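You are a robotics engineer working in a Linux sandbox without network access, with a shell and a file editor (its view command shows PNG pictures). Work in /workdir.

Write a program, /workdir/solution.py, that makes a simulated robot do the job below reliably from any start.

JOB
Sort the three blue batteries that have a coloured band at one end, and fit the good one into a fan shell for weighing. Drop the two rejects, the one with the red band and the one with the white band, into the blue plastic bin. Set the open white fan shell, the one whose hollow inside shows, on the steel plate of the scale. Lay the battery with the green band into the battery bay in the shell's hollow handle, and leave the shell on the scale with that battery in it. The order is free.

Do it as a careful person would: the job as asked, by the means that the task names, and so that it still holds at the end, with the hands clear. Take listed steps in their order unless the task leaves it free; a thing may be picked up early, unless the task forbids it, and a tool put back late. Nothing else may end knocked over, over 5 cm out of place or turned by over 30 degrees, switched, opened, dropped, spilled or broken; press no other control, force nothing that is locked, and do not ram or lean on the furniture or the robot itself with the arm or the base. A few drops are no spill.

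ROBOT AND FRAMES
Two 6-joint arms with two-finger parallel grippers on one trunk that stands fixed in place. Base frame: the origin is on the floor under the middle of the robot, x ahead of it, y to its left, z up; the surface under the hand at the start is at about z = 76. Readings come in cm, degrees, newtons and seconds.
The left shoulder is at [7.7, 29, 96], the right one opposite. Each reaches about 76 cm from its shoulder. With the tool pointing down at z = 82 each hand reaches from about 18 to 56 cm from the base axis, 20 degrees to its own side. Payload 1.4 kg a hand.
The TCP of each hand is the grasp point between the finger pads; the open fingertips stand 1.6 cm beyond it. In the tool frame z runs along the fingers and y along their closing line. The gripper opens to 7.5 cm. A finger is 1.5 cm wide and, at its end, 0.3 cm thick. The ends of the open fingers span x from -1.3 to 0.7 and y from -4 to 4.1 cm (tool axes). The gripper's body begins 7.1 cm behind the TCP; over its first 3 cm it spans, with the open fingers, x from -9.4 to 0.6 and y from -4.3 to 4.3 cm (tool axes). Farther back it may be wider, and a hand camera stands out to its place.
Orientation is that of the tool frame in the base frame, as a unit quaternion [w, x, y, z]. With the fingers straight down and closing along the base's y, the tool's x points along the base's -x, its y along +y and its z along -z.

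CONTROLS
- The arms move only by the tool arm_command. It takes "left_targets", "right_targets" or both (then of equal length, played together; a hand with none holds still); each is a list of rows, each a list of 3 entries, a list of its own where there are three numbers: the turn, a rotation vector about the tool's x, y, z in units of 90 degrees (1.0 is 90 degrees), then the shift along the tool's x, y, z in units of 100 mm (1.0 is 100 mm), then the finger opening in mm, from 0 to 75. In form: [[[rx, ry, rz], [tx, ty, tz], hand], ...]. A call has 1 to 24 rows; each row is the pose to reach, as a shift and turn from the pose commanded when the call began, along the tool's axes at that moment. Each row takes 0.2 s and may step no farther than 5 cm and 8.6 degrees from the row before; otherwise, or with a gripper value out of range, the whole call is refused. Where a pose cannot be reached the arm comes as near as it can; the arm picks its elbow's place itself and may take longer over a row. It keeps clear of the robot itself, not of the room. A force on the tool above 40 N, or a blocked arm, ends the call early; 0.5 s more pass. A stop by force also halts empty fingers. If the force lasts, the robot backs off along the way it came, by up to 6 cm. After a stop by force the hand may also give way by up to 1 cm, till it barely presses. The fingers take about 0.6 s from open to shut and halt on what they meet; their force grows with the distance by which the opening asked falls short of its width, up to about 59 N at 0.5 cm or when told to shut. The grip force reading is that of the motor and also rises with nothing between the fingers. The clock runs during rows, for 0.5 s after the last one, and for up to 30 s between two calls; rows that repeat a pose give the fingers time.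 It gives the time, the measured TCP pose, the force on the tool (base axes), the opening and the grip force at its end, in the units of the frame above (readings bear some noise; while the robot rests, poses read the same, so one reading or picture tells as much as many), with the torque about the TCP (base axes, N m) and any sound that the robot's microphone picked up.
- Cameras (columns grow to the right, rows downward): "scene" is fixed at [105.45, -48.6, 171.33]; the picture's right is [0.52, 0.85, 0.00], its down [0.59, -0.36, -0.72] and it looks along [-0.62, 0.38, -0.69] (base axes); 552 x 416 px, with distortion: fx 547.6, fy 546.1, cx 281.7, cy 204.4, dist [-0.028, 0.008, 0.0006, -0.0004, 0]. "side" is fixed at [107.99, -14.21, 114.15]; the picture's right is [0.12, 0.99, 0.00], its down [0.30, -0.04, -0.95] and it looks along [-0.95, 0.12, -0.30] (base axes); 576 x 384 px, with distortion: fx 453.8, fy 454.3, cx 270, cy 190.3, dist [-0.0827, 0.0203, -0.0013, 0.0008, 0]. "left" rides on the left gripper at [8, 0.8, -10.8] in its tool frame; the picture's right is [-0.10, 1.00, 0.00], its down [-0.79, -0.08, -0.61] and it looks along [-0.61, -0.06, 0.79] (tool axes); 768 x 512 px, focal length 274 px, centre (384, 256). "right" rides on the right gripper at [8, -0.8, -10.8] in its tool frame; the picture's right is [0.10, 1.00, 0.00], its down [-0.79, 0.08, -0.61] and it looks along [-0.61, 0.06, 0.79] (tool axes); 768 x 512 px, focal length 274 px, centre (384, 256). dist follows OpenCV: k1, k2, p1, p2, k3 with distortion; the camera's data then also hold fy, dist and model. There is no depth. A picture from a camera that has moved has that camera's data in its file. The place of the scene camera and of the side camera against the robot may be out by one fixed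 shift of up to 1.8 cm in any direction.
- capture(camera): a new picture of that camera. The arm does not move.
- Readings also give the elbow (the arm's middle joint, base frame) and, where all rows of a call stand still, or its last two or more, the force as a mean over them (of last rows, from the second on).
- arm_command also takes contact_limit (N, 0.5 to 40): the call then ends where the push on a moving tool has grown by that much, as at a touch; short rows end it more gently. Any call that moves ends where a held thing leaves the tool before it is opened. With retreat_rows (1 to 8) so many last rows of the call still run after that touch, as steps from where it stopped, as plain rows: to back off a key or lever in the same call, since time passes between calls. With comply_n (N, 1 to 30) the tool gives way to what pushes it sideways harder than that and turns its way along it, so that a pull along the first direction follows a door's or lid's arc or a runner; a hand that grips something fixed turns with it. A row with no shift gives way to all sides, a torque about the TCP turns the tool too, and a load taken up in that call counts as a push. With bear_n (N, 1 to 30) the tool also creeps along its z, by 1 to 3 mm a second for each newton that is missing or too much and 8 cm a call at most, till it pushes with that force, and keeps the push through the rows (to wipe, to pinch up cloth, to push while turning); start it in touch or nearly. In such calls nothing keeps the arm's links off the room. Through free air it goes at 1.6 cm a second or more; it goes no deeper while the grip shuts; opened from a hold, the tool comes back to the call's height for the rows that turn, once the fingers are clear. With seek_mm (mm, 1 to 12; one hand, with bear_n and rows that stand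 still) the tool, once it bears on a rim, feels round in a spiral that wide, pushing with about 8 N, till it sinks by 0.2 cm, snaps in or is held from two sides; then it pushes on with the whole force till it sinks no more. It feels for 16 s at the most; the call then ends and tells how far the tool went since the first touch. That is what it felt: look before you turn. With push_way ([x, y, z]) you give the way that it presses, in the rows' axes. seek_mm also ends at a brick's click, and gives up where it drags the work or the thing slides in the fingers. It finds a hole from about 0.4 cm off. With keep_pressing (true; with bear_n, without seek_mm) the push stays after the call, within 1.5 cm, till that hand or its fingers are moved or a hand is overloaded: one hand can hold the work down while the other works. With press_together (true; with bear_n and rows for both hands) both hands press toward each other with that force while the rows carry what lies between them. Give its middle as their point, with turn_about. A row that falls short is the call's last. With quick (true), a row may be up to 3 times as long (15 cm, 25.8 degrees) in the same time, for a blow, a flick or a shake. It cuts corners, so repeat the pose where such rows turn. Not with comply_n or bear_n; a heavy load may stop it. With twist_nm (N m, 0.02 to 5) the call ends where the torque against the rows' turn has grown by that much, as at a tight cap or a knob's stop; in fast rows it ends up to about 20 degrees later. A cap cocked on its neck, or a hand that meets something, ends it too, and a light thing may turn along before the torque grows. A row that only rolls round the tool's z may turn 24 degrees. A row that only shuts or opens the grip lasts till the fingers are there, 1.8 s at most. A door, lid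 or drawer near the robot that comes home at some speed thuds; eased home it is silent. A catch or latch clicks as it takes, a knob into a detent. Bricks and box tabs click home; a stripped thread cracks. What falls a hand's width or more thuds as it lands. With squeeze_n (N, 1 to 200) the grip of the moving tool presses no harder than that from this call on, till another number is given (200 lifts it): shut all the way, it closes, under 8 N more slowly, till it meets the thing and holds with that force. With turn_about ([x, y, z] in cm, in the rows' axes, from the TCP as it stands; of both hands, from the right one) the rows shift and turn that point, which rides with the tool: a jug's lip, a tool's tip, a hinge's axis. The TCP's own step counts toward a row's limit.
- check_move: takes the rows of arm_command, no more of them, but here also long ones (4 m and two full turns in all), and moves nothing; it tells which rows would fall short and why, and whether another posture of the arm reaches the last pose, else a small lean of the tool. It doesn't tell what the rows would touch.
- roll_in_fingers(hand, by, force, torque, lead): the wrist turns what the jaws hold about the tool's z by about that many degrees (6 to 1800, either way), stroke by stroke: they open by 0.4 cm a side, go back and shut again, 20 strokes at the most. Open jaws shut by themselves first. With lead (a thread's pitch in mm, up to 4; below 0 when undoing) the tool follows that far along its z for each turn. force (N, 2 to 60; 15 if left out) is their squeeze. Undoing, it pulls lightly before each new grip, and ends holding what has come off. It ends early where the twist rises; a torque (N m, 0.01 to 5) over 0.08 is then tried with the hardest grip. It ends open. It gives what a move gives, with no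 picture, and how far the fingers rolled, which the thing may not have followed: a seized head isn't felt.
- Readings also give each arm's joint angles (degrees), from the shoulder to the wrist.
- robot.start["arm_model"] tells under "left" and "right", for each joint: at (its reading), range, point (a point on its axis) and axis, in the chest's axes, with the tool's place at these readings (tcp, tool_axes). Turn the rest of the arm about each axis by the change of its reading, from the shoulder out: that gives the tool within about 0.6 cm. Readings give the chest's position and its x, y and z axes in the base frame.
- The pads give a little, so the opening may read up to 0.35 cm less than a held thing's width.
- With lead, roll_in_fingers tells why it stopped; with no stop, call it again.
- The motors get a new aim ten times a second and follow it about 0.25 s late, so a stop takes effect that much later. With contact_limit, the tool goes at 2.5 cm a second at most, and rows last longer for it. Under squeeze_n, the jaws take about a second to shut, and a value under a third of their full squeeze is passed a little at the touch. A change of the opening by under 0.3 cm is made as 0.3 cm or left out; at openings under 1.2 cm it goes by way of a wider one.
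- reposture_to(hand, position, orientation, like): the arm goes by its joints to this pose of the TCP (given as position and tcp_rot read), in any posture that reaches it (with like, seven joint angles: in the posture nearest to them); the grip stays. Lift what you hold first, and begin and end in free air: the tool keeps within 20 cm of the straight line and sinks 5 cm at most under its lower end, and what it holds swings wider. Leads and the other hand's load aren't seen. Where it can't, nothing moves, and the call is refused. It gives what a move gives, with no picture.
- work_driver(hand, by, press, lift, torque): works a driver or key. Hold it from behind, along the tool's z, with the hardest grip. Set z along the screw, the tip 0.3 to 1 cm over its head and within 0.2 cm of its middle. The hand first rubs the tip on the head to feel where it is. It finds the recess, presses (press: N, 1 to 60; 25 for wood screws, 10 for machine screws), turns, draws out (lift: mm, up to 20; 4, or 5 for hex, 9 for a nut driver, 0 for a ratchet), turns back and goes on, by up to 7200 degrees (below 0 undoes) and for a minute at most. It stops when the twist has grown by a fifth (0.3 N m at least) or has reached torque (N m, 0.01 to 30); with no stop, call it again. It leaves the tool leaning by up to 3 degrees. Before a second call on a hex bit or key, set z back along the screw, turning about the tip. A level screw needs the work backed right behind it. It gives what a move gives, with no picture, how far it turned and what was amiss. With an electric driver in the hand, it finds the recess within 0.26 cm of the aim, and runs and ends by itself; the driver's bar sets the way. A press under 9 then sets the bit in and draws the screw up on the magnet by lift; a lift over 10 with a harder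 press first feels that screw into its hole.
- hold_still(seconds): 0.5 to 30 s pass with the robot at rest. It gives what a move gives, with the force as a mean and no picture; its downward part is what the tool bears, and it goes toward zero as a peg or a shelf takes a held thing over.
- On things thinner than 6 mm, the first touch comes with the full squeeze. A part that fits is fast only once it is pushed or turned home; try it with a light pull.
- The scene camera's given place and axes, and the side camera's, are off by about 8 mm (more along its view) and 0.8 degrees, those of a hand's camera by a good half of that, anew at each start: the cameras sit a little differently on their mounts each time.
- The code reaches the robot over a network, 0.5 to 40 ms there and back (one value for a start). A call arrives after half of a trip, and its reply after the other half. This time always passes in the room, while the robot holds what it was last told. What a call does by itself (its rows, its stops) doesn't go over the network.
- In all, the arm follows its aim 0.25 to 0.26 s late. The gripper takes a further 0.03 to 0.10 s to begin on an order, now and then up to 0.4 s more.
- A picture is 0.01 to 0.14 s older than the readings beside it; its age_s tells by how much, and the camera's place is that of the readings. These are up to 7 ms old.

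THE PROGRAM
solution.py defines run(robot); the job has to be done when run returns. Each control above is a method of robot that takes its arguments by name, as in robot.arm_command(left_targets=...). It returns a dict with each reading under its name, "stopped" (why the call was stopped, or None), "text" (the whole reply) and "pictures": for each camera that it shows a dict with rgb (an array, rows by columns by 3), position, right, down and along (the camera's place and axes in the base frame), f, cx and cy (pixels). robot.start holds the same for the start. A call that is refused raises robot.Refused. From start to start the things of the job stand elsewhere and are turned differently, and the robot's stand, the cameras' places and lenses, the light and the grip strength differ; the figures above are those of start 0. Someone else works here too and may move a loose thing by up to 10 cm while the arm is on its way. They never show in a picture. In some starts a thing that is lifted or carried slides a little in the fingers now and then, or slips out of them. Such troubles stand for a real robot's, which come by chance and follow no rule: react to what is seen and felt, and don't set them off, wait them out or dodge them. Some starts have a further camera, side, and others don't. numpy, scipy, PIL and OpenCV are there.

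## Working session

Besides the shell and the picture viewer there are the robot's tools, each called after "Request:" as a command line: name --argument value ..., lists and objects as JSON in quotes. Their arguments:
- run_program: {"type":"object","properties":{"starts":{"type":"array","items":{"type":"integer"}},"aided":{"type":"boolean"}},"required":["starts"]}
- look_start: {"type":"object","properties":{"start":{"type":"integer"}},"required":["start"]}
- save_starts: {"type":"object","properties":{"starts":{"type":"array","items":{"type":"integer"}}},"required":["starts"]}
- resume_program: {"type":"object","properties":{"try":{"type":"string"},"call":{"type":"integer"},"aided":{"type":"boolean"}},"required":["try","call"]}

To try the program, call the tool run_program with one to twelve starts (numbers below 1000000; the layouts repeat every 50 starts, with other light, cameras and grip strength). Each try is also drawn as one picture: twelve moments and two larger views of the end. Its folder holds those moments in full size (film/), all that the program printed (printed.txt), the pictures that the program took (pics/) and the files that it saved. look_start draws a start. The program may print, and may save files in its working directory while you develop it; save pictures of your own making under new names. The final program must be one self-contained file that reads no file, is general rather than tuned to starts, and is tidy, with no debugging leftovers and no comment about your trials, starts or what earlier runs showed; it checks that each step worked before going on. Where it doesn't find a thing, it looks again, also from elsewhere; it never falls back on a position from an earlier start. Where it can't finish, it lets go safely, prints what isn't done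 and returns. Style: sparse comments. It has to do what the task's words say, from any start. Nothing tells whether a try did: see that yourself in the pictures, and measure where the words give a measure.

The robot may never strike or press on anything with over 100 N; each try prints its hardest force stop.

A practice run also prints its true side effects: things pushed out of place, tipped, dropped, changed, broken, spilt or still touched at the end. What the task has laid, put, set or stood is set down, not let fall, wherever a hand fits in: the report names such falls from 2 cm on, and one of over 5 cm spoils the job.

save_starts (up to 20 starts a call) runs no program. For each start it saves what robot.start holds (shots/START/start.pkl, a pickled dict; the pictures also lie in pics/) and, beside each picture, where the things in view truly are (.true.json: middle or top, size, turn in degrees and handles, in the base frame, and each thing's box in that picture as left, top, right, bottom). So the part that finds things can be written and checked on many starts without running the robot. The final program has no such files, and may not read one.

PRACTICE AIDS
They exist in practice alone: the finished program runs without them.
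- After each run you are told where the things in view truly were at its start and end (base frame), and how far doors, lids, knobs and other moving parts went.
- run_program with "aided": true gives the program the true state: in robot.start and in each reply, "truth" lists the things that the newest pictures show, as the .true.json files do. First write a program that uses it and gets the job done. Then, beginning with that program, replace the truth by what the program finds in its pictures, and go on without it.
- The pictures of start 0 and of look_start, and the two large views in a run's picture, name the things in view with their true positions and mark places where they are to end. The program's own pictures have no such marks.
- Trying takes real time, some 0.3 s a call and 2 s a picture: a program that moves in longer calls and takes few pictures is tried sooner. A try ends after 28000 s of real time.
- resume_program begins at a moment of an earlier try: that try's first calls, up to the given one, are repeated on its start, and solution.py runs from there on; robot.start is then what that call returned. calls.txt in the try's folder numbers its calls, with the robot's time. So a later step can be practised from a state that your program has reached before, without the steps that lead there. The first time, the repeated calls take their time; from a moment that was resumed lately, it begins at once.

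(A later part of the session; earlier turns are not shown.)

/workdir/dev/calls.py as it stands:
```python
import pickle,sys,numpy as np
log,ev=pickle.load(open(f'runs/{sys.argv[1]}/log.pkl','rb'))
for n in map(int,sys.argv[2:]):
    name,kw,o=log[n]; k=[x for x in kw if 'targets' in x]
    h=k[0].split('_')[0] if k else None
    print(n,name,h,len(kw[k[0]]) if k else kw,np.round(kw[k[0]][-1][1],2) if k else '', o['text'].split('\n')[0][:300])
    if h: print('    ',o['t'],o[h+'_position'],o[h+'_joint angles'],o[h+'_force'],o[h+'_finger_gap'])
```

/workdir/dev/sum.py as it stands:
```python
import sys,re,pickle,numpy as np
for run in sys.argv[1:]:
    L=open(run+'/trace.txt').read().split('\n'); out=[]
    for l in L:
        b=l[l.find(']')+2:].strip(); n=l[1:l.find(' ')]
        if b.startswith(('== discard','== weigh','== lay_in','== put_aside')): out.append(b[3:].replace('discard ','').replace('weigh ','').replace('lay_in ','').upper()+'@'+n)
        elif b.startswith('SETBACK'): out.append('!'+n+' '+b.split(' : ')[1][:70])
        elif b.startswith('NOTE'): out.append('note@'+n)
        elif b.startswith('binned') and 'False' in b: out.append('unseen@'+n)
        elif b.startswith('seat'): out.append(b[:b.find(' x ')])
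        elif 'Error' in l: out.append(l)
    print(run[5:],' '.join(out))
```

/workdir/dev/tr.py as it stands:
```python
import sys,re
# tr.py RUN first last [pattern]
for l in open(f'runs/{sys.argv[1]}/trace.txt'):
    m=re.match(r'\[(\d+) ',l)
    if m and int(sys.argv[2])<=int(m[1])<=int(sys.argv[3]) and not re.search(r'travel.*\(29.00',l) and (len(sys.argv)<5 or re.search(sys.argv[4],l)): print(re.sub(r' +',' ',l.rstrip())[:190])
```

Request:
run_program --starts '[54,55,56,58,59,60,61,62,63,64]' --aided true

```text
start 54: the program ran to its end; ended at 176 s after 120 calls; force stops 0; side effects: none; picture: runs/017_start54/film.png
truly, at the start (base frame, cm): red-ringed battery middle [39.3, 9.8, 76.9], turned 96.0 degrees; parts bin middle [49.3, 27.8, 79.3], turned 148.0 degrees; white-ringed battery middle [32.3, 1.5, 76.9], turned -95.0 degrees; fan shell middle [58.0, -2.5, 77.3], turned -92.0 degrees; bench scale pan top [42.8, -22.0, 77.8], turned -90.0 degrees; green-ringed battery middle [47.1, 5.2, 76.9], turned -73.0 degrees; battery bay top [58.5, -1.9, 76.2], turned -92.0 degrees; battery lead middle [32.3, -11.1, 77.1]; battery lead middle [37.2, 22.0, 76.2]; bench scale tare button middle [32.4, -27.5, 77.9], slid to -0.0 (shut 0.0, open 0.2); bench scale middle [41.0, -22.0, 76.9], turned -90.0 degrees; battery lead middle [51.6, -5.3, 76.2]; fan wheel middle [58.3, -9.5, 77.2], turned to 0.0 degrees (shut 0.0, open 360.0)
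truly, at the end (base frame, cm): red-ringed battery middle [51.3, 30.1, 79.0], turned 82.0 degrees; parts bin middle [49.3, 27.8, 79.3], turned 148.0 degrees; white-ringed battery middle [46.6, 26.7, 77.8], turned 9.0 degrees; fan shell middle [42.9, -22.2, 79.1], turned -80.0 degrees; bench scale pan top [42.8, -22.0, 77.8], turned -90.0 degrees; green-ringed battery middle [43.0, -21.1, 79.0], turned 101.0 degrees; battery bay top [43.3, -21.4, 78.0], turned -80.0 degrees; bench scale tare button middle [32.4, -27.5, 77.9], slid to -0.0 (shut 0.0, open 0.2); coiled-lead battery middle [41.1, -49.0, 77.3], turned 0.0 degrees; coiled-lead battery middle [39.6, -51.1, 77.3], turned 180.0 degrees; battery lead middle [51.5, 40.7, 84.5]; coiled-lead battery middle [38.7, -53.1, 77.3], turned 0.0 degrees; small carton middle [38.5, -55.5, 79.8], turned -88.0 degrees; fan wheel middle [44.7, -28.9, 79.0], turned to 0.6 degrees (shut 0.0, open 360.0); coiled-lead battery middle [40.8, -55.2, 77.3], turned 180.0 degrees; coiled-lead battery middle [39.9, -57.2, 77.3], turned 0.0 degrees
truly, parts that move: bench scale tare button slides from 0 (shut) to 2 (open) mm: -0 at the start, -0 to -0 on the way, -0 at the end; fan wheel turns from 0 (shut) to 360 (open) degrees: 0 at the start, 0 to 0.6 on the way, 0.6 at the end

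start 55: the program ran to its end; ended at 185 s after 122 calls; force stops 0; side effects: none; picture: runs/017_start55/film.png
truly, at the start (base frame, cm): red-ringed battery middle [45.9, 10.1, 76.9], turned -24.0 degrees; parts bin middle [49.4, 22.7, 79.3], turned -94.0 degrees; white-ringed battery middle [33.2, -4.4, 76.9], turned 88.0 degrees; fan shell middle [56.3, -11.6, 77.3], turned -97.0 degrees; bench scale pan top [47.8, -32.0, 77.8], turned -90.0 degrees; green-ringed battery middle [35.6, -13.6, 76.9], turned 129.0 degrees; battery bay top [56.9, -11.0, 76.2], turned -97.0 degrees; battery lead middle [27.5, -5.0, 73.7]; bench scale tare button middle [37.4, -37.5, 77.9], slid to -0.0 (shut 0.0, open 0.2); bench scale middle [46.0, -32.0, 76.9], turned -90.0 degrees; battery lead middle [32.3, 8.4, 76.2]; fan wheel middle [56.0, -18.6, 77.2], turned to 0.0 degrees (shut 0.0, open 360.0); battery lead middle [57.5, 5.8, 76.2]
truly, at the end (base frame, cm): red-ringed battery middle [49.4, 22.9, 78.2], turned 29.0 degrees; parts bin middle [49.4, 22.7, 79.3], turned -94.0 degrees; white-ringed battery middle [45.3, 24.2, 77.3], turned -94.0 degrees; fan shell middle [48.3, -31.8, 79.1], turned -90.0 degrees; bench scale pan top [47.8, -32.0, 77.8], turned -90.0 degrees; green-ringed battery middle [48.7, -30.6, 78.9], turned 92.0 degrees; battery bay top [48.8, -31.1, 78.0], turned -90.0 degrees; bench scale tare button middle [37.4, -37.5, 77.9], slid to -0.0 (shut 0.0, open 0.2); fan wheel middle [48.8, -38.8, 79.0], turned to -0.0 degrees (shut 0.0, open 360.0); bench scale middle [46.0, -32.0, 76.9], turned -90.0 degrees; battery lead middle [43.2, 17.0, 84.5]; battery lead middle [46.7, -19.2, 79.3]; coiled-lead battery middle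 [46.1, -59.0, 77.3], turned 0.0 degrees; coiled-lead battery middle [44.6, -61.1, 77.3], turned 180.0 degrees; coiled-lead battery middle [43.7, -63.1, 77.3], turned 0.0 degrees; small carton middle [43.5, -65.5, 79.8], turned -88.0 degrees
truly, parts that move: bench scale tare button slides from 0 (shut) to 2 (open) mm: -0 at the start, -0 to -0 on the way, -0 at the end; fan wheel turns from 0 (shut) to 360 (open) degrees: 0 at the start, 0 to 0 on the way, -0 at the end

start 56: the program ran to its end; ended at 209 s after 116 calls; force stops 0; side effects: none; picture: runs/017_start56/film.png
truly, at the start (base frame, cm): red-ringed battery middle [37.2, 4.4, 76.9], turned -15.0 degrees; parts bin middle [46.0, 29.5, 79.3], turned -141.0 degrees; white-ringed battery middle [28.8, -6.4, 76.9], turned -146.0 degrees; fan shell middle [50.3, 3.3, 77.3], turned 120.0 degrees; bench scale pan top [37.8, -22.0, 77.8], turned -90.0 degrees; green-ringed battery middle [38.3, -5.6, 76.9], turned 117.0 degrees; battery bay top [50.2, 2.5, 76.2], turned 120.0 degrees; bench scale middle [36.0, -22.0, 76.9], turned -90.0 degrees; white-ringed battery plug middle [21.8, -15.3, 76.2], turned 55.0 degrees; battery lead middle [32.3, 4.0, 76.9]; bench scale tare button middle [27.4, -27.5, 77.9], slid to -0.0 (shut 0.0, open 0.2); battery lead middle [33.6, -4.8, 76.5]; battery lead middle [18.9, -14.6, 75.9]; fan wheel middle [46.4, 9.1, 77.2], turned to -0.0 degrees (shut 0.0, open 360.0); coiled-lead battery middle [36.1, -49.0, 77.3], turned 0.0 degrees; coiled-lead battery middle [34.6, -51.1, 77.3], turned 180.0 degrees
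truly, at the end (base frame, cm): red-ringed battery middle [46.7, 29.3, 77.3], turned -62.0 degrees; parts bin middle [46.0, 29.5, 79.3], turned -141.0 degrees; white-ringed battery middle [42.6, 29.6, 77.3], turned -49.0 degrees; fan shell middle [38.1, -22.1, 79.1], turned 99.0 degrees; bench scale pan top [37.8, -22.0, 77.8], turned -90.0 degrees; green-ringed battery middle [37.9, -23.2, 78.9], turned -80.0 degrees; battery bay top [37.7, -22.9, 78.0], turned 99.0 degrees; battery lead middle [41.7, -33.8, 79.6]; red-ringed battery plug middle [29.2, 30.8, 77.1], turned 99.0 degrees; bench scale tare button middle [27.4, -27.5, 77.9], slid to -0.0 (shut 0.0, open 0.2); coiled-lead battery middle [36.1, -49.0, 77.3], turned 0.0 degrees; coiled-lead battery middle [34.6, -51.1, 77.3], turned 180.0 degrees; battery lead middle [39.1, 26.5, 80.3]; coiled-lead battery middle [33.7, -53.1, 77.3], turned 0.0 degrees; small carton middle [33.5, -55.5, 79.8], turned -88.0 degrees; coiled-lead battery middle [35.8, -55.2, 77.3], turned 180.0 degrees
truly, parts that move: bench scale tare button slides from 0 (shut) to 2 (open) mm: -0 at the start, -0 to -0 on the way, -0 at the end; fan wheel turns from 0 (shut) to 360 (open) degrees: -0 at the start, -0 to 0.2 on the way, 0.2 at the end
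setback: the fan shell has moved

start 58: the program ran to its end; ended at 229 s after 140 calls; force stops 0; side effects: none; picture: runs/017_start58/film.png
truly, at the start (base frame, cm): red-ringed battery middle [34.9, 12.4, 76.9], turned -131.0 degrees; parts bin middle [46.4, 30.5, 79.3], turned -149.0 degrees; white-ringed battery middle [21.7, 16.8, 76.9], turned -105.0 degrees; fan shell middle [50.2, 4.4, 77.3], turned 81.0 degrees; bench scale pan top [37.8, -22.0, 77.8], turned -90.0 degrees; green-ringed battery middle [39.8, -7.2, 76.9], turned -12.0 degrees; battery bay top [49.6, 3.8, 76.2], turned 81.0 degrees; battery lead middle [27.4, 2.5, 76.2]; white-ringed battery plug middle [22.3, 5.5, 76.2], turned 95.0 degrees; battery lead middle [19.6, 4.1, 76.1]; bench scale middle [36.0, -22.0, 76.9], turned -90.0 degrees; bench scale tare button middle [27.4, -27.5, 77.9], slid to -0.0 (shut 0.0, open 0.2); fan wheel middle [50.7, 11.3, 77.2], turned to -0.0 degrees (shut 0.0, open 360.0); battery lead middle [51.2, -8.4, 76.2]
truly, at the end (base frame, cm): red-ringed battery middle [47.8, 31.3, 77.3], turned -55.0 degrees; parts bin middle [46.4, 30.6, 79.3], turned -149.0 degrees; white-ringed battery middle [44.0, 32.2, 77.3], turned 122.0 degrees; fan shell middle [37.5, -22.4, 79.1], turned -78.0 degrees; bench scale pan top [37.8, -22.0, 77.8], turned -90.0 degrees; green-ringed battery middle [37.5, -21.3, 79.0], turned 103.0 degrees; battery bay top [37.9, -21.6, 78.0], turned -78.0 degrees; battery lead middle [36.8, 32.5, 83.1]; coiled-lead battery middle [36.1, -49.0, 77.3], turned 0.0 degrees; bench scale tare button middle [27.4, -27.5, 77.9], slid to -0.0 (shut 0.0, open 0.2); coiled-lead battery middle [34.6, -51.1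, 77.3], turned 180.0 degrees; fan wheel middle [39.5, -29.0, 79.0], turned to -4.4 degrees (shut 0.0, open 360.0); coiled-lead battery middle [33.7, -53.1, 77.3], turned 0.0 degrees; small carton middle [33.5, -55.5, 79.8], turned -88.0 degrees; coiled-lead battery middle [35.8, -55.2, 77.3], turned 180.0 degrees; coiled-lead battery middle [34.9, -57.2, 77.3], turned 0.0 degrees
truly, parts that move: bench scale tare button slides from 0 (shut) to 2 (open) mm: -0 at the start, -0 to -0 on the way, -0 at the end; fan wheel turns from 0 (shut) to 360 (open) degrees: -0 at the start, -4.6 to -0 on the way, -4.4 at the end
setback: the right arm stopped: stopped in row 7 (right hand): the held thing left the tool; the commanded pose is now the measured one

start 59: the program ran to its end; ended at 191 s after 130 calls; force stops 0; side effects: none; picture: runs/017_start59/film.png
truly, at the start (base frame, cm): red-ringed battery middle [40.6, -1.5, 76.9], turned -34.0 degrees; parts bin middle [47.9, 24.6, 79.3], turned -51.0 degrees; white-ringed battery middle [32.7, 15.4, 76.9], turned 167.0 degrees; fan shell middle [63.8, -0.7, 77.3], turned 82.0 degrees; bench scale pan top [47.8, -22.0, 77.8], turned -90.0 degrees; green-ringed battery middle [51.8, -0.6, 76.9], turned 80.0 degrees; battery bay top [63.2, -1.4, 76.2], turned 82.0 degrees; bench scale tare button middle [37.4, -27.5, 77.9], slid to -0.0 (shut 0.0, open 0.2); bench scale middle [46.0, -22.0, 76.9], turned -90.0 degrees; battery lead middle [21.3, 17.3, 71.7]; white-ringed battery plug middle [22.4, 13.4, 70.4], turned -13.0 degrees; battery lead middle [51.2, -7.8, 76.2]; battery lead middle [52.5, 10.8, 76.2]; fan wheel middle [64.2, 6.2, 77.2], turned to 0.0 degrees (shut 0.0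, open 360.0)
truly, at the end (base frame, cm): red-ringed battery middle [47.3, 25.1, 77.3], turned 73.0 degrees; parts bin middle [47.9, 24.6, 79.3], turned -51.0 degrees; white-ringed battery middle [45.7, 26.4, 78.1], turned 59.0 degrees; fan shell middle [67.4, -4.3, 77.3], turned 44.0 degrees; bench scale pan top [47.8, -22.0, 77.8], turned -90.0 degrees; green-ringed battery middle [51.9, -0.6, 76.9], turned 80.0 degrees; battery bay top [66.5, -4.3, 76.2], turned 44.0 degrees; battery lead middle [50.0, 35.6, 84.7]; bench scale tare button middle [37.4, -27.5, 77.9], slid to -0.0 (shut 0.0, open 0.2); battery lead middle [49.2, 34.8, 81.9]; coiled-lead battery middle [44.6, -51.1, 77.3], turned 180.0 degrees; coiled-lead battery middle [46.1, -49.0, 77.3], turned 0.0 degrees; coiled-lead battery middle [43.7, -53.1, 77.3], turned 0.0 degrees; small carton middle [43.5, -55.5, 79.8], turned -88.0 degrees; coiled-lead battery middle [45.8, -55.2, 77.3], turned 180.0 degrees; coiled-lead battery middle [44.9, -57.2, 77.3], turned 0.0 degrees
truly, parts that move: bench scale tare button slides from 0 (shut) to 2 (open) mm: -0 at the start, -0 to -0 on the way, -0 at the end; fan wheel turns from 0 (shut) to 360 (open) degrees: 0 at the start, 0 to 20.9 on the way, 20.9 at the end
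setback: the fan shell is not properly between the fingers
setback: the right arm stopped: stopped in row 3 (right hand): the held thing left the tool; the commanded pose is now the measured one
setback: the fan shell is not properly between the fingers
setback: the fan shell is not properly between the fingers
setback: the fan shell is out of reach
setback: the fan shell is out of reach
setback: the fan shell is out of reach
not done: the fan shell is not on the scale
not done: the green-banded battery is not in the battery bay

start 60: the program ran to its end; ended at 169 s after 114 calls; force stops 0; side effects: none; picture: runs/017_start60/film.png
truly, at the start (base frame, cm): red-ringed battery middle [30.2, 2.9, 76.9], turned -132.0 degrees; parts bin middle [38.9, 27.3, 79.3], turned 83.0 degrees; white-ringed battery middle [22.2, 10.5, 76.9], turned -122.0 degrees; fan shell middle [46.2, -1.5, 77.3], turned 80.0 degrees; bench scale pan top [37.8, -27.0, 77.8], turned -90.0 degrees; green-ringed battery middle [29.2, -9.8, 76.9], turned 1.0 degrees; battery bay top [45.6, -2.0, 76.2], turned 80.0 degrees; battery lead middle [22.5, -6.8, 76.2]; battery lead middle [39.8, -10.7, 76.3]; bench scale middle [36.0, -27.0, 76.9], turned -90.0 degrees; battery lead middle [16.7, 0.3, 71.7]; bench scale tare button middle [27.4, -32.5, 77.9], slid to -0.0 (shut 0.0, open 0.2); fan wheel middle [46.9, 5.5, 77.2], turned to 0.1 degrees (shut 0.0, open 360.0)
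truly, at the end (base frame, cm): red-ringed battery middle [39.6, 27.7, 77.3], turned -43.0 degrees; parts bin middle [38.9, 27.3, 79.3], turned 83.0 degrees; white-ringed battery middle [36.6, 26.8, 77.3], turned 138.0 degrees; fan shell middle [38.2, -27.2, 79.1], turned -80.0 degrees; bench scale pan top [37.8, -27.0, 77.8], turned -90.0 degrees; green-ringed battery middle [38.2, -26.0, 78.9], turned 100.0 degrees; battery bay top [38.6, -26.4, 78.0], turned -80.0 degrees; battery lead middle [31.4, 35.8, 83.7]; white-ringed battery plug middle [27.0, 34.6, 82.9], turned -85.0 degrees; bench scale tare button middle [27.4, -32.5, 77.9], slid to -0.0 (shut 0.0, open 0.2); fan wheel middle [39.9, -33.9, 79.0], turned to -0.2 degrees (shut 0.0, open 360.0); bench scale middle [36.0, -27.0, 76.9], turned -90.0 degrees; coiled-lead battery middle [36.1, -54.0, 77.3], turned 0.0 degrees; coiled-lead battery middle [34.7, -56.0, 77.3], turned 180.0 degrees; coiled-lead battery middle [33.8, -58.1, 77.3], turned 0.0 degrees; small carton middle [33.5, -60.5, 79.8], turned -88.0 degrees
truly, parts that move: bench scale tare button slides from 0 (shut) to 2 (open) mm: -0 at the start, -0 to -0 on the way, -0 at the end; fan wheel turns from 0 (shut) to 360 (open) degrees: 0.1 at the start, -0.2 to 0.1 on the way, -0.2 at the end

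start 61: the program ran to its end; ended at 170 s after 130 calls; force stops 0; side effects: none; picture: runs/017_start61/film.png
truly, at the start (base frame, cm): red-ringed battery middle [45.5, 12.2, 76.9], turned 83.0 degrees; parts bin middle [43.4, 31.3, 79.3], turned 60.0 degrees; white-ringed battery middle [29.2, 19.2, 76.9], turned -100.0 degrees; fan shell middle [53.5, -2.3, 77.3], turned 80.0 degrees; bench scale pan top [37.8, -22.0, 77.8], turned -90.0 degrees; green-ringed battery middle [38.7, -0.2, 76.9], turned 67.0 degrees; battery bay top [52.8, -2.9, 76.2], turned 80.0 degrees; battery lead middle [39.6, 11.1, 76.4]; battery lead middle [28.2, 6.4, 76.2]; battery lead middle [41.0, 22.2, 77.1]; bench scale middle [36.0, -22.0, 76.9], turned -90.0 degrees; bench scale tare button middle [27.4, -27.5, 77.9], slid to -0.0 (shut 0.0, open 0.2); fan wheel middle [54.2, 4.6, 77.2], turned to 0.0 degrees (shut 0.0, open 360.0)
truly, at the end (base frame, cm): red-ringed battery middle [44.5, 32.4, 77.3], turned -31.0 degrees; parts bin middle [43.4, 31.3, 79.3], turned 60.0 degrees; white-ringed battery middle [41.7, 30.0, 77.3], turned -11.0 degrees; fan shell middle [38.1, -21.9, 79.1], turned 100.0 degrees; bench scale pan top [37.8, -22.0, 77.8], turned -90.0 degrees; green-ringed battery middle [37.5, -23.2, 78.9], turned -80.0 degrees; battery bay top [37.7, -22.7, 78.0], turned 100.0 degrees; coiled-lead battery middle [36.1, -49.0, 77.3], turned 0.0 degrees; bench scale tare button middle [27.4, -27.5, 77.9], slid to -0.0 (shut 0.0, open 0.2); coiled-lead battery middle [34.7, -51.0, 77.3], turned 180.0 degrees; battery lead middle [42.7, -33.3, 78.9]; coiled-lead battery middle [33.8, -53.1, 77.3], turned 0.0 degrees; small carton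 middle [33.5, -55.5, 79.8], turned -88.0 degrees; coiled-lead battery middle [35.8, -55.2, 77.3], turned 180.0 degrees; battery lead middle [43.7, 25.9, 79.4]; coiled-lead battery middle [35.0, -57.2, 77.3], turned 0.0 degrees
truly, parts that move: bench scale tare button slides from 0 (shut) to 2 (open) mm: -0 at the start, -0 to -0 on the way, -0 at the end; fan wheel turns from 0 (shut) to 360 (open) degrees: 0 at the start, -0.1 to 0 on the way, -0.1 at the end

start 62: the program ran to its end; ended at 171 s after 127 calls; force stops 0; side effects: none; picture: runs/017_start62/film.png
truly, at the start (base frame, cm): red-ringed battery middle [26.9, 21.8, 76.9], turned -132.0 degrees; parts bin middle [45.3, 30.9, 79.3], turned 178.0 degrees; white-ringed battery middle [37.9, 0.8, 76.9], turned 98.0 degrees; fan shell middle [50.8, 8.5, 77.3], turned -39.0 degrees; bench scale pan top [37.8, -22.0, 77.8], turned -90.0 degrees; green-ringed battery middle [45.7, -6.2, 76.9], turned 174.0 degrees; battery bay top [50.6, 9.4, 76.2], turned -39.0 degrees; battery lead middle [34.9, 13.3, 76.2]; red-ringed battery plug middle [23.2, 13.5, 76.2], turned 71.0 degrees; battery lead middle [34.3, -6.2, 76.2]; battery lead middle [19.2, 12.1, 76.0]; bench scale middle [36.0, -22.0, 76.9], turned -90.0 degrees; bench scale tare button middle [27.4, -27.5, 77.9], slid to -0.0 (shut 0.0, open 0.2); fan wheel middle [56.5, 4.6, 77.2], turned to 0.0 degrees (shut 0.0, open 360.0)
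truly, at the end (base frame, cm): red-ringed battery middle [45.9, 30.8, 77.3], turned 89.0 degrees; parts bin middle [45.3, 30.9, 79.3], turned 178.0 degrees; white-ringed battery middle [43.6, 31.1, 77.3], turned 95.0 degrees; fan shell middle [38.5, -21.9, 79.1], turned -81.0 degrees; bench scale pan top [37.8, -22.0, 77.8], turned -90.0 degrees; green-ringed battery middle [38.6, -21.0, 79.0], turned 99.0 degrees; battery bay top [38.9, -21.2, 78.0], turned -81.0 degrees; battery lead middle [41.9, 38.8, 83.5]; white-ringed battery plug middle [41.1, 40.1, 80.8], turned 34.0 degrees; battery lead middle [44.4, 39.0, 82.3]; bench scale tare button middle [27.4, -27.5, 77.9], slid to -0.0 (shut 0.0, open 0.2); coiled-lead battery middle [36.1, -49.0, 77.3], turned 0.0 degrees; coiled-lead battery middle [34.6, -51.1, 77.3], turned 180.0 degrees; fan wheel middle [40.2, -28.7, 79.0], turned to 0.0 degrees (shut 0.0, open 360.0); coiled-lead battery middle [33.7, -53.1, 77.3], turned 0.0 degrees; small carton middle [33.5, -55.5, 79.8], turned -88.0 degrees
truly, parts that move: bench scale tare button slides from 0 (shut) to 2 (open) mm: -0 at the start, -0 to -0 on the way, -0 at the end; fan wheel turns from 0 (shut) to 360 (open) degrees: 0 at the start, 0 to 0.1 on the way, 0 at the end

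start 63: the program ran to its end; ended at 173 s after 132 calls; force stops 0; side effects: none; picture: runs/017_start63/film.png
truly, at the start (base frame, cm): red-ringed battery middle [44.9, 5.1, 76.9], turned -85.0 degrees; parts bin middle [42.0, 25.4, 79.3], turned -92.0 degrees; white-ringed battery middle [31.3, 13.6, 76.9], turned -29.0 degrees; fan shell middle [53.5, -2.4, 77.3], turned 80.0 degrees; bench scale pan top [37.8, -22.0, 77.8], turned -90.0 degrees; green-ringed battery middle [44.8, -4.3, 76.9], turned -65.0 degrees; battery bay top [52.8, -2.9, 76.2], turned 80.0 degrees; bench scale middle [36.0, -22.0, 76.9], turned -90.0 degrees; bench scale tare button middle [27.4, -27.5, 77.9], slid to -0.0 (shut 0.0, open 0.2); battery lead middle [41.3, 9.4, 76.7]; battery lead middle [47.6, -7.2, 76.2]; battery lead middle [50.4, -17.5, 76.3]; fan wheel middle [54.2, 4.6, 77.2], turned to 0.0 degrees (shut 0.0, open 360.0)
truly, at the end (base frame, cm): red-ringed battery middle [41.8, 25.7, 77.3], turned 31.0 degrees; parts bin middle [42.0, 25.4, 79.3], turned -92.0 degrees; white-ringed battery middle [44.6, 23.4, 77.3], turned 51.0 degrees; fan shell middle [38.5, -22.0, 79.1], turned -80.0 degrees; bench scale pan top [37.8, -22.0, 77.8], turned -90.0 degrees; green-ringed battery middle [38.6, -20.9, 78.9], turned 99.0 degrees; battery bay top [38.9, -21.2, 78.0], turned -80.0 degrees; coiled-lead battery middle [36.1, -49.0, 77.3], turned 0.0 degrees; bench scale tare button middle [27.4, -27.5, 77.9], slid to -0.0 (shut 0.0, open 0.2); coiled-lead battery middle [34.6, -51.1, 77.3], turned 180.0 degrees; fan wheel middle [40.2, -28.7, 79.0], turned to -0.1 degrees (shut 0.0, open 360.0); coiled-lead battery middle [33.7, -53.1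, 77.3], turned 0.0 degrees; small carton middle [33.5, -55.5, 79.8], turned -88.0 degrees; coiled-lead battery middle [35.8, -55.2, 77.3], turned 180.0 degrees; battery lead middle [49.3, 31.3, 82.4]; coiled-lead battery middle [34.9, -57.2, 77.3], turned 0.0 degrees
truly, parts that move: bench scale tare button slides from 0 (shut) to 2 (open) mm: -0 at the start, -0 to -0 on the way, -0 at the end; fan wheel turns from 0 (shut) to 360 (open) degrees: 0 at the start, -0.1 to 0.1 on the way, -0.1 at the end

start 64: the program ran to its end; ended at 154 s after 115 calls; force stops 0; side effects: none; picture: runs/017_start64/film.png
truly, at the start (base frame, cm): red-ringed battery middle [26.6, 6.8, 76.9], turned -146.0 degrees; parts bin middle [36.8, 19.2, 79.3], turned 99.0 degrees; white-ringed battery middle [31.6, -5.2, 76.9], turned 40.0 degrees; fan shell middle [52.6, 3.3, 77.3], turned -94.0 degrees; bench scale pan top [37.8, -27.0, 77.8], turned -90.0 degrees; green-ringed battery middle [39.2, -8.9, 76.9], turned 82.0 degrees; battery bay top [53.2, 3.9, 76.2], turned -94.0 degrees; red-ringed battery plug middle [20.8, -0.3, 76.8], turned 59.0 degrees; bench scale middle [36.0, -27.0, 76.9], turned -90.0 degrees; battery lead middle [39.5, 2.5, 76.2]; battery lead middle [16.8, -0.7, 75.3]; battery lead middle [40.6, 4.0, 76.3]; bench scale tare button middle [27.4, -32.5, 77.9], slid to -0.0 (shut 0.0, open 0.2); fan wheel middle [52.7, -3.7, 77.2], turned to -0.0 degrees (shut 0.0, open 360.0)
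truly, at the end (base frame, cm): red-ringed battery middle [36.8, 19.1, 77.3], turned 9.0 degrees; parts bin middle [36.8, 19.2, 79.3], turned 99.0 degrees; white-ringed battery middle [36.5, 22.6, 77.3], turned -4.0 degrees; fan shell middle [38.1, -26.9, 79.1], turned -90.0 degrees; bench scale pan top [37.8, -27.0, 77.8], turned -90.0 degrees; green-ringed battery middle [38.3, -26.0, 79.0], turned 90.0 degrees; battery bay top [38.6, -26.2, 78.0], turned -90.0 degrees; bench scale tare button middle [27.4, -32.5, 77.9], slid to -0.0 (shut 0.0, open 0.2); fan wheel middle [38.6, -33.9, 79.0], turned to -0.2 degrees (shut 0.0, open 360.0); bench scale middle [36.0, -27.0, 76.9], turned -90.0 degrees; coiled-lead battery middle [36.1, -54.0, 77.3], turned 0.0 degrees; coiled-lead battery middle [34.6, -56.1, 77.3], turned 180.0 degrees; battery lead middle [44.3, 21.6, 82.5]; coiled-lead battery middle [33.7, -58.1, 77.3], turned 0.0 degrees; small carton middle [33.5, -60.5, 79.8], turned -88.0 degrees; coiled-lead battery middle [35.8, -60.2, 77.3], turned 180.0 degrees
truly, parts that move: bench scale tare button slides from 0 (shut) to 2 (open) mm: -0 at the start, -0 to -0 on the way, -0 at the end; fan wheel turns from 0 (shut) to 360 (open) degrees: -0 at the start, -0.2 to 0.1 on the way, -0.2 at the end
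```

```bash
cd /workdir; python3 dev/sum.py runs/017_start*; python3 dev/tr.py 017_start59 58 125 'grasp|sight|grip 0|hold|SETB|==.w' | cut -c1-170
```

```text
017_start54 RED@0 WHITE@30 SHELL@56 GREEN@90 seat [0.28, 0.24, 0.4]
017_start55 RED@0 WHITE@35 SHELL@64 GREEN@91 seat [0.33, 0.17, -0.08] unseen@122 unseen@122 unseen@122 unseen@122
017_start56 RED@0 WHITE@27 SHELL@54 !59 the fan shell has moved SHELL@61 GREEN@84 seat [0.24, 0.23, 0.15] unseen@116 unseen@116
017_start58 RED@0 WHITE@30 SHELL@57 !70 the right arm stopped: stopped in row 7 (right hand): the held thing l SHELL@74 GREEN@103 seat [0.16, 0.29, 0.42]
017_start59 RED@0 WHITE@28 SHELL@59 !71 the fan shell is not properly between the fingers SHELL@75 !87 the right arm stopped: stopped in row 3 (right hand): the held thing l SHELL@91 !104 the fan shell is not properly between the fingers SHELL@108 !116 the fan shell is not properly between the fingers SHELL@120 !122 the fan shell is out of reach !122 the fan shell is out of reach SHELL@123 !123 the fan shell is out of reach !123 the fan shell is out of reach SHELL@124 !124 the fan shell is out of reach !124 the fan shell is out of reach unseen@130
017_start60 RED@0 WHITE@27 SHELL@54 GREEN@80 seat [0.41, 0.27, 0.21] unseen@114 unseen@114
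017_start61 RED@0 WHITE@36 SHELL@65 GREEN@96 seat [0.41, -0.29, 0.13] unseen@130 unseen@130 unseen@130 unseen@130
017_start62 RED@0 WHITE@27 SHELL@55 GREEN@84 seat [0.11, 0.29, 0.04]
017_start63 RED@0 WHITE@27 SHELL@53 GREEN@82 seat [0.25, 0.19, 0.29]
017_start64 RED@0 WHITE@30 SHELL@56 GREEN@81 seat [0.16, 0.28, 0.15]
[59 88s] == weigh shell
[59 88s] grasp shell right (-0.37 1.51 3.47 y-166.8) lean 27 side -24 at (62.95 0.91 76.36 y82.5)
[62 98s] sight shell (63.91 -1.16 75.68 y83.1) sh 0.91 su 0.97 tilt [2.8, 1.8] tool-in [-2.77, 6.24, 11.85] TRUE [63.8, -0.7, 77.3] y82.0 t0
[62 98s] grasp shell right (-0.37 1.51 3.47 y-166.8) lean 27 side -24 at (63.91 -1.16 75.68 y83.1)
[64 99s] sight shell (64.00 -1.20 75.59 y82.8) sh 0.98 su 0.97 tilt [2.7, 1.0] tool-in [-2.01, 2.33, 5.84] TRUE [63.8, -0.7, 77.3] y82.0 t0
[67 102s] sight shell (63.87 -0.94 75.71 y82.8) sh 0.97 su 0.96 tilt [2.5, 1.2] tool-in [-0.52, 1.49, 3.59] TRUE [63.8, -0.7, 77.3] y82.0 t0
[70 103s] sight shell (63.87 -0.93 75.68 y82.9) sh 0.96 su 0.95 tilt [2.5, 1.3] tool-in [-0.47, 1.53, 3.44] TRUE [63.8, -0.7, 77.3] y82.0 t0
[71 109s] grip 0 gap 0.19
[71 109s] SETBACK in weigh : the fan shell is not properly between the fingers
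[75 116s] == weigh shell
[75 116s] grasp shell right (-3.24 1.39 3.31 y-168.3) lean 28 side -21 at (63.87 -0.93 75.68 y82.9)
[77 117s] sight shell (65.00 -2.17 75.62 y66.3) sh 1.00 su 0.97 tilt [2.8, 1.0] tool-in [-7.75, 3.41, 9.53] TRUE [64.8, -1.7, 77.3] y66.0 t0
[77 117s] grasp shell right (-3.12 1.22 3.14 y-169.9) lean 28 side -18 at (65.00 -2.17 75.62 y66.3)
[79 119s] sight shell (64.87 -1.93 75.57 y66.6) sh 1.00 su 0.96 tilt [2.4, 0.9] tool-in [-5.03, 1.62, 6.88] TRUE [64.8, -1.7, 77.3] y66.0 t0
[82 121s] sight shell (64.88 -1.92 75.59 y66.5) sh 1.00 su 0.94 tilt [2.3, 1.0] tool-in [-3.24, 1.16, 3.34] TRUE [64.8, -1.7, 77.3] y66.0 t0
[85 123s] sight shell (64.87 -1.91 75.59 y66.5) sh 1.00 su 0.93 tilt [2.4, 1.3] tool-in [-3.22, 1.18, 3.1] TRUE [64.8, -1.7, 77.3] y66.0 t0
[86 127s] grip 0 gap 4.47
[87 128s] SETBACK in move : the right arm stopped: stopped in row 3 (right hand): the held thing left the tool; the commanded pose is now the measured one
[91 134s] == weigh shell
[96 139s] grasp shell right (-3.24 1.39 3.31 y-168.3) lean 28 side -21 at (64.74 -0.57 76.40 y66.9)
[98 144s] sight shell (65.13 -2.02 75.55 y67.3) sh 1.00 su 0.97 tilt [2.4, 1.4] tool-in [-6.69, 5.25, 12.12] TRUE [65.0, -1.8, 77.3] y67.0 t0
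[98 144s] grasp shell right (-3.24 1.39 3.31 y-168.3) lean 28 side -21 at (65.13 -2.02 75.55 y67.3)
[100 146s] sight shell (65.21 -2.23 75.53 y67.1) sh 1.00 su 0.96 tilt [2.4, 0.9] tool-in [-4.36, 2.4, 5.8] TRUE [65.0, -1.8, 77.3] y67.0 t0
[103 148s] sight shell (65.17 -2.13 75.59 y67.1) sh 1.00 su 0.93 tilt [2.3, 0.9] tool-in [-3.18, 1.31, 3.44] TRUE [65.0, -1.8, 77.3] y67.0 t0
[104 154s] grip 0 gap 0.19
[104 154s] SETBACK in weigh : the fan shell is not properly between the fingers
[108 160s] == weigh shell
[108 160s] grasp shell right (-3.24 1.39 3.31 y-168.3) lean 28 side -21 at (65.17 -2.13 75.59 y67.1)
[110 161s] sight shell (66.61 -3.07 75.46 y53.6) sh 1.00 su 0.96 tilt [2.4, 1.1] tool-in [-8.58, 4.02, 9.93] TRUE [66.5, -2.9, 77.3] y53.0 t0
[110 161s] grasp shell right (-3.37 1.58 3.47 y-166.8) lean 27 side -24 at (66.61 -3.07 75.46 y53.6)
[112 163s] sight shell (66.59 -3.14 75.44 y53.5) sh 1.00 su 0.97 tilt [2.1, 1.1] tool-in [-4.86, 2.77, 7.0] TRUE [66.5, -2.9, 77.3] y53.0 t0
[115 165s] sight shell (66.66 -3.37 75.47 y53.2) sh 1.00 su 0.92 tilt [2.0, 1.4] tool-in [-3.18, 1.8, 3.61] TRUE [66.5, -2.9, 77.3] y53.0 t0
[116 171s] grip 0 gap 0.2
[116 171s] SETBACK in weigh : the fan shell is not properly between the fingers
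[120 179s] == weigh shell
[120 179s] grasp shell right (-3.37 1.58 3.47 y-166.8) lean 27 side -24 at (66.66 -3.37 75.47 y53.2)
[122 181s] sight shell (67.58 -4.37 75.37 y44.3) sh 1.00 su 0.98 tilt [2.1, 0.9] tool-in [-8.64, 4.89, 9.66] TRUE [67.4, -4.3, 77.3] y44.0 t0
[122 181s] SETBACK in choose_grasp : the fan shell is out of reach
[122 181s] SETBACK in choose_grasp : the fan shell is out of reach
[123 183s] == weigh shell
[123 183s] SETBACK in choose_grasp : the fan shell is out of reach
[123 183s] SETBACK in choose_grasp : the fan shell is out of reach
[124 184s] == weigh shell
[124 184s] SETBACK in choose_grasp : the fan shell is out of reach
[124 184s] SETBACK in choose_grasp : the fan shell is out of reach
```

```bash
cd /workdir; python3 dev/tr.py 017_start58 57 103 'grasp|grip 0|hold|SETB|survey' | cut -c1-190;  python3 dev/calls.py 017_start58 70 71 | cut -c1-200; python3 dev/tr.py 017_start56 54 62 'grasp|sight|grip 0|hold|SETB|survey' | cut -c1-190; for r in runs/01[457]_start*; do grep -H 'grasp shell\|hold shell' $r/trace.txt | grep -B1 -m1 'hold' | sed 's/.*\] grasp/grasp/; s/ at .*//; s/.*\] *hold shell//; s/TRUE.*//' | tr '\n' ' '; echo ${r:5}; done
```

```text
[57 124s] grasp shell right (0.48 0.67 2.41 y-177.2) lean 25 side -6 at (50.50 4.56 75.94 y82.4)
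[60 134s] grasp shell right (0.52 0.76 2.61 y-176.7) lean 20 side -9 at (50.29 4.43 75.72 y83.6)
[66 142s] grip 0 gap 5.23
[69 144s] hold shell [1.39, -0.24, 2.26] x-axis [-0.94, 0.0, 0.33] z [-0.33, -0.17, -0.93] gap 5.23 fit [0.85, 0.93] TRUE [50.0, 4.3, 80.8] y81.0 t0
[70 147s] SETBACK in travel : the right arm stopped: stopped in row 7 (right hand): the held thing left the tool; the commanded pose is now the measured one
[79 156s] survey [('shell', '(48.87 -5.19 76.08 y89.5)')] missing []
[79 156s] grasp shell right (0.91 0.66 2.36 y-179.5) lean 5 side -6 at (48.87 -5.19 76.08 y89.5)
[81 163s] grasp shell right (0.81 0.66 2.39 y-178.9) lean 10 side -6 at (49.47 -5.75 76.10 y91.9)
[87 170s] grip 0 gap 5.22
[90 172s] hold shell [1.03, -0.4, 1.76] x-axis [-0.98, 0.0, 0.18] z [-0.18, -0.09, -0.98] gap 5.22 fit [0.81, 0.95] TRUE [48.5, -6.0, 81.1] y89.0 t4
[93 180s] hold shell [0.95, -0.56, 1.78] x-axis [-0.98, -0.0, 0.18] z [-0.18, -0.05, -0.98] gap 5.16 fit [0.78, 0.95] TRUE [38.4, -21.3, 81.5] y-81.0 t1
[103 190s] grasp green right (1.20 0.00 0.90 y180.0) lean -0 side 0 at (40.11 -7.30 77.02 y-10.1)
70 arm_command right 15 [ 2.57  0.95 -1.09] t: 146.6
     146.6 [46.06, -8.34, 82.21] [28.8, 36.6, 0.0, 93.0, 33.7, 77.8, -62.6] [-5.7, -3.0, 0.2] 2.58
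71 hold_still None {'seconds': 1}  t: 148.2
[54 130s] grasp shell right (1.00 0.85 2.70 y-0.0) lean -0 side 12 at (51.13 2.69 76.11 y120.7)
[57 139s] sight shell (50.58 3.33 76.15 y116.0) sh 1.00 su 0.94 tilt [3.2, -0.6] tool-in [-0.09, 2.67, 11.76] TRUE [50.3, 3.3, 77.3] y120.0 t0
[57 139s] grasp shell right (0.89 0.75 2.54 y0.8) lean -5 side 9 at (50.58 3.33 76.15 y116.0)
[59 141s] sight shell (50.32 6.45 76.14 y116.7) sh 0.87 su 0.86 tilt [2.9, -0.8] tool-in [-2.36, 2.68, 5.54] TRUE [49.8, 6.4, 77.3] y121.0 t0
[59 141s] SETBACK in weigh : the fan shell has moved
[61 145s] grasp shell right (0.87 0.85 2.73 y1.0) lean -5 side 12 at (50.32 6.45 76.14 y116.7)
grasp shell right cost 1.4 (1.41 0.43 2.42 y2.2) lean 20 side -6  [-0.5, 0.72, 2.64] x-axis [0.94, -0.0, -0.34] z [-0.33, -0.1, -0.94] gap 5.12 fit [0.9, 0.86]  014_start0
grasp shell right cost 3.3 (4.02 0.43 2.41 y2.8) lean 25 side -6  [-2.65, 0.68, 3.77] x-axis [0.91, 0.02, -0.42] z [-0.41, -0.09, -0.91] gap 5.46 fit [0.9, 0.86]  014_start25
grasp shell right cost 0.2 (0.93 0.55 2.13 y-0.0) lean -5 side 0  [-1.1, 0.59, 2.19] x-axis [1.0, -0.0, 0.1] z [0.1, -0.01, -1.0] gap 5.02 fit [0.82, 0.79]  014_start28
grasp shell right cost -1.1 (1.07 0.59 2.15 y-0.3) lean 5 side 3  [-1.04, 0.54, 2.11] x-axis [1.0, -0.01, -0.08] z [-0.08, 0.02, -1.0] gap 5.08 fit [0.9, 0.83]  014_start29
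grasp shell right cost -0.6 (1.16 0.60 2.19 y-0.5) lean 10 side 3  [-0.81, 0.46, 2.32] x-axis [0.99, 0.01, -0.16] z [-0.16, 0.06, -0.99] gap 5.13 fit [0.87, 0.8]  014_start30
grasp shell right cost 4.7 (0.38 0.76 2.61 y-175.8) lean 25 side -9  [1.62, -0.24, 2.46] x-axis [-0.91, -0.01, 0.42] z [-0.42, -0.16, -0.9] gap 5.15 fit [0.85, 0.94]  014_start31
grasp shell right cost -0.8 (1.16 0.50 2.19 y0.5) lean 10 side -3  [-1.27, 0.72, 2.11] x-axis [0.99, -0.01, -0.16] z [-0.16, -0.05, -0.99] gap 5.11 fit [0.89, 0.74]  014_start36
grasp shell right cost -0.2 (1.07 0.59 2.14 y179.7) lean -5 side -3  [0.86, -0.52, 2.1] x-axis [-1.0, 0.01, -0.08] z [0.08, -0.03, -1.0] gap 5.25 fit [0.59, 0.93]  014_start37
grasp shell right (0.65 0.76 2.61 y-177.6) lean 15 side -9  [1.51, -0.23, 2.45] x-axis [-0.96, 0.01, 0.26] z [-0.26, -0.17, -0.95] gap 5.26 fit [0.85, 0.94]  015_start15
grasp shell right (-2.62 0.41 2.61 y175.8) lean 25 side 9  [-1.21, -0.84, 3.3] x-axis [-0.91, -0.0, 0.42] z [-0.41, 0.16, -0.9] gap 4.62 fit [0.92, 0.96]  015_start20
grasp shell right (0.65 0.76 2.61 y-177.6) lean 15 side -9  [1.29, -0.3, 2.45] x-axis [-0.97, 0.0, 0.25] z [-0.25, -0.15, -0.96] gap 5.24 fit [0.87, 0.95]  015_start23
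grasp shell right (4.02 0.43 2.41 y2.8) lean 25 side -6  [-2.78, 0.79, 3.61] x-axis [0.91, 0.01, -0.41] z [-0.41, -0.11, -0.91] gap 5.46 fit [0.9, 0.82]  015_start25
grasp shell right (1.16 0.60 2.19 y-0.5) lean 10 side 3  [-0.52, 0.45, 2.31] x-axis [0.98, -0.01, -0.17] z [-0.17, 0.07, -0.98] gap 5.08 fit [0.85, 0.8]  015_start30
grasp shell right (1.16 0.50 2.19 y0.5) lean 10 side -3  [-0.98, 0.67, 2.12] x-axis [0.98, -0.01, -0.17] z [-0.17, -0.04, -0.98] gap 5.07 fit [0.9, 0.75]  015_start36
grasp shell right (1.07 0.59 2.14 y179.7) lean -5 side -3  [0.9, -0.5, 2.14] x-axis [-1.0, 0.01, -0.08] z [0.08, -0.04, -1.0] gap 5.25 fit [0.59, 0.93]  015_start37
grasp shell right (1.16 0.60 2.19 y-0.5) lean 10 side 3  [-0.94, 0.5, 2.18] x-axis [0.99, -0.01, -0.16] z [-0.16, 0.04, -0.99] gap 5.12 fit [0.89, 0.85]  015_start7
grasp shell right (3.72 0.35 2.56 y-178.4) lean -10 side 9  [3.67, -0.7, 2.97] x-axis [-0.99, -0.04, -0.17] z [0.16, 0.15, -0.98] gap 5.58 fit [0.74, 0.86]  017_start54
grasp shell right (1.35 0.34 2.61 y2.4) lean 15 side -9  [-0.9, 0.77, 2.44] x-axis [0.97, -0.0, -0.25] z [-0.25, -0.13, -0.96] gap 5.19 fit [0.9, 0.87]  017_start55
grasp shell right (1.00 0.85 2.70 y-0.0) lean -0 side 12  [-0.93, 0.24, 2.82] x-axis [1.0, 0.0, -0.0] z [-0.0, 0.21, -0.98] gap 5.25 fit [0.97, 0.87]  017_start56
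grasp shell right (0.52 0.76 2.61 y-176.7) lean 20 side -9  [1.39, -0.24, 2.26] x-axis [-0.94, 0.0, 0.33] z [-0.33, -0.17, -0.93] gap 5.23 fit [0.85, 0.93]  017_start58
017_start59
grasp shell right (0.84 0.60 2.19 y-179.5) lean 10 side -3  [0.85, -0.49, 1.87] x-axis [-0.98, 0.01, 0.17] z [-0.17, -0.05, -0.98] gap 5.15 fit [0.8, 0.95]  017_start60
grasp shell right (0.59 0.67 2.42 y-177.8) lean 20 side -6  [1.45, -0.39, 2.1] x-axis [-0.94, 0.01, 0.33] z [-0.33, -0.1, -0.94] gap 5.19 fit [0.86, 0.94]  017_start61
grasp shell right (1.00 -0.02 3.06 y-0.0) lean 0 side -18  [-0.64, 1.03, 2.6] x-axis [1.0, 0.0, -0.01] z [-0.0, -0.31, -0.95] gap 5.14 fit [0.85, 0.83]  017_start62
grasp shell right (0.59 0.67 2.42 y-177.8) lean 20 side -6  [1.44, -0.38, 1.87] x-axis [-0.94, -0.0, 0.34] z [-0.34, -0.1, -0.93] gap 5.21 fit [0.82, 0.97]  017_start63
grasp shell right (4.06 0.23 2.80 y4.3) lean 20 side -12  [-2.99, 0.86, 3.75] x-axis [0.94, 0.0, -0.33] z [-0.32, -0.21, -0.92] gap 5.57 fit [0.92, 0.9]  017_start64
```

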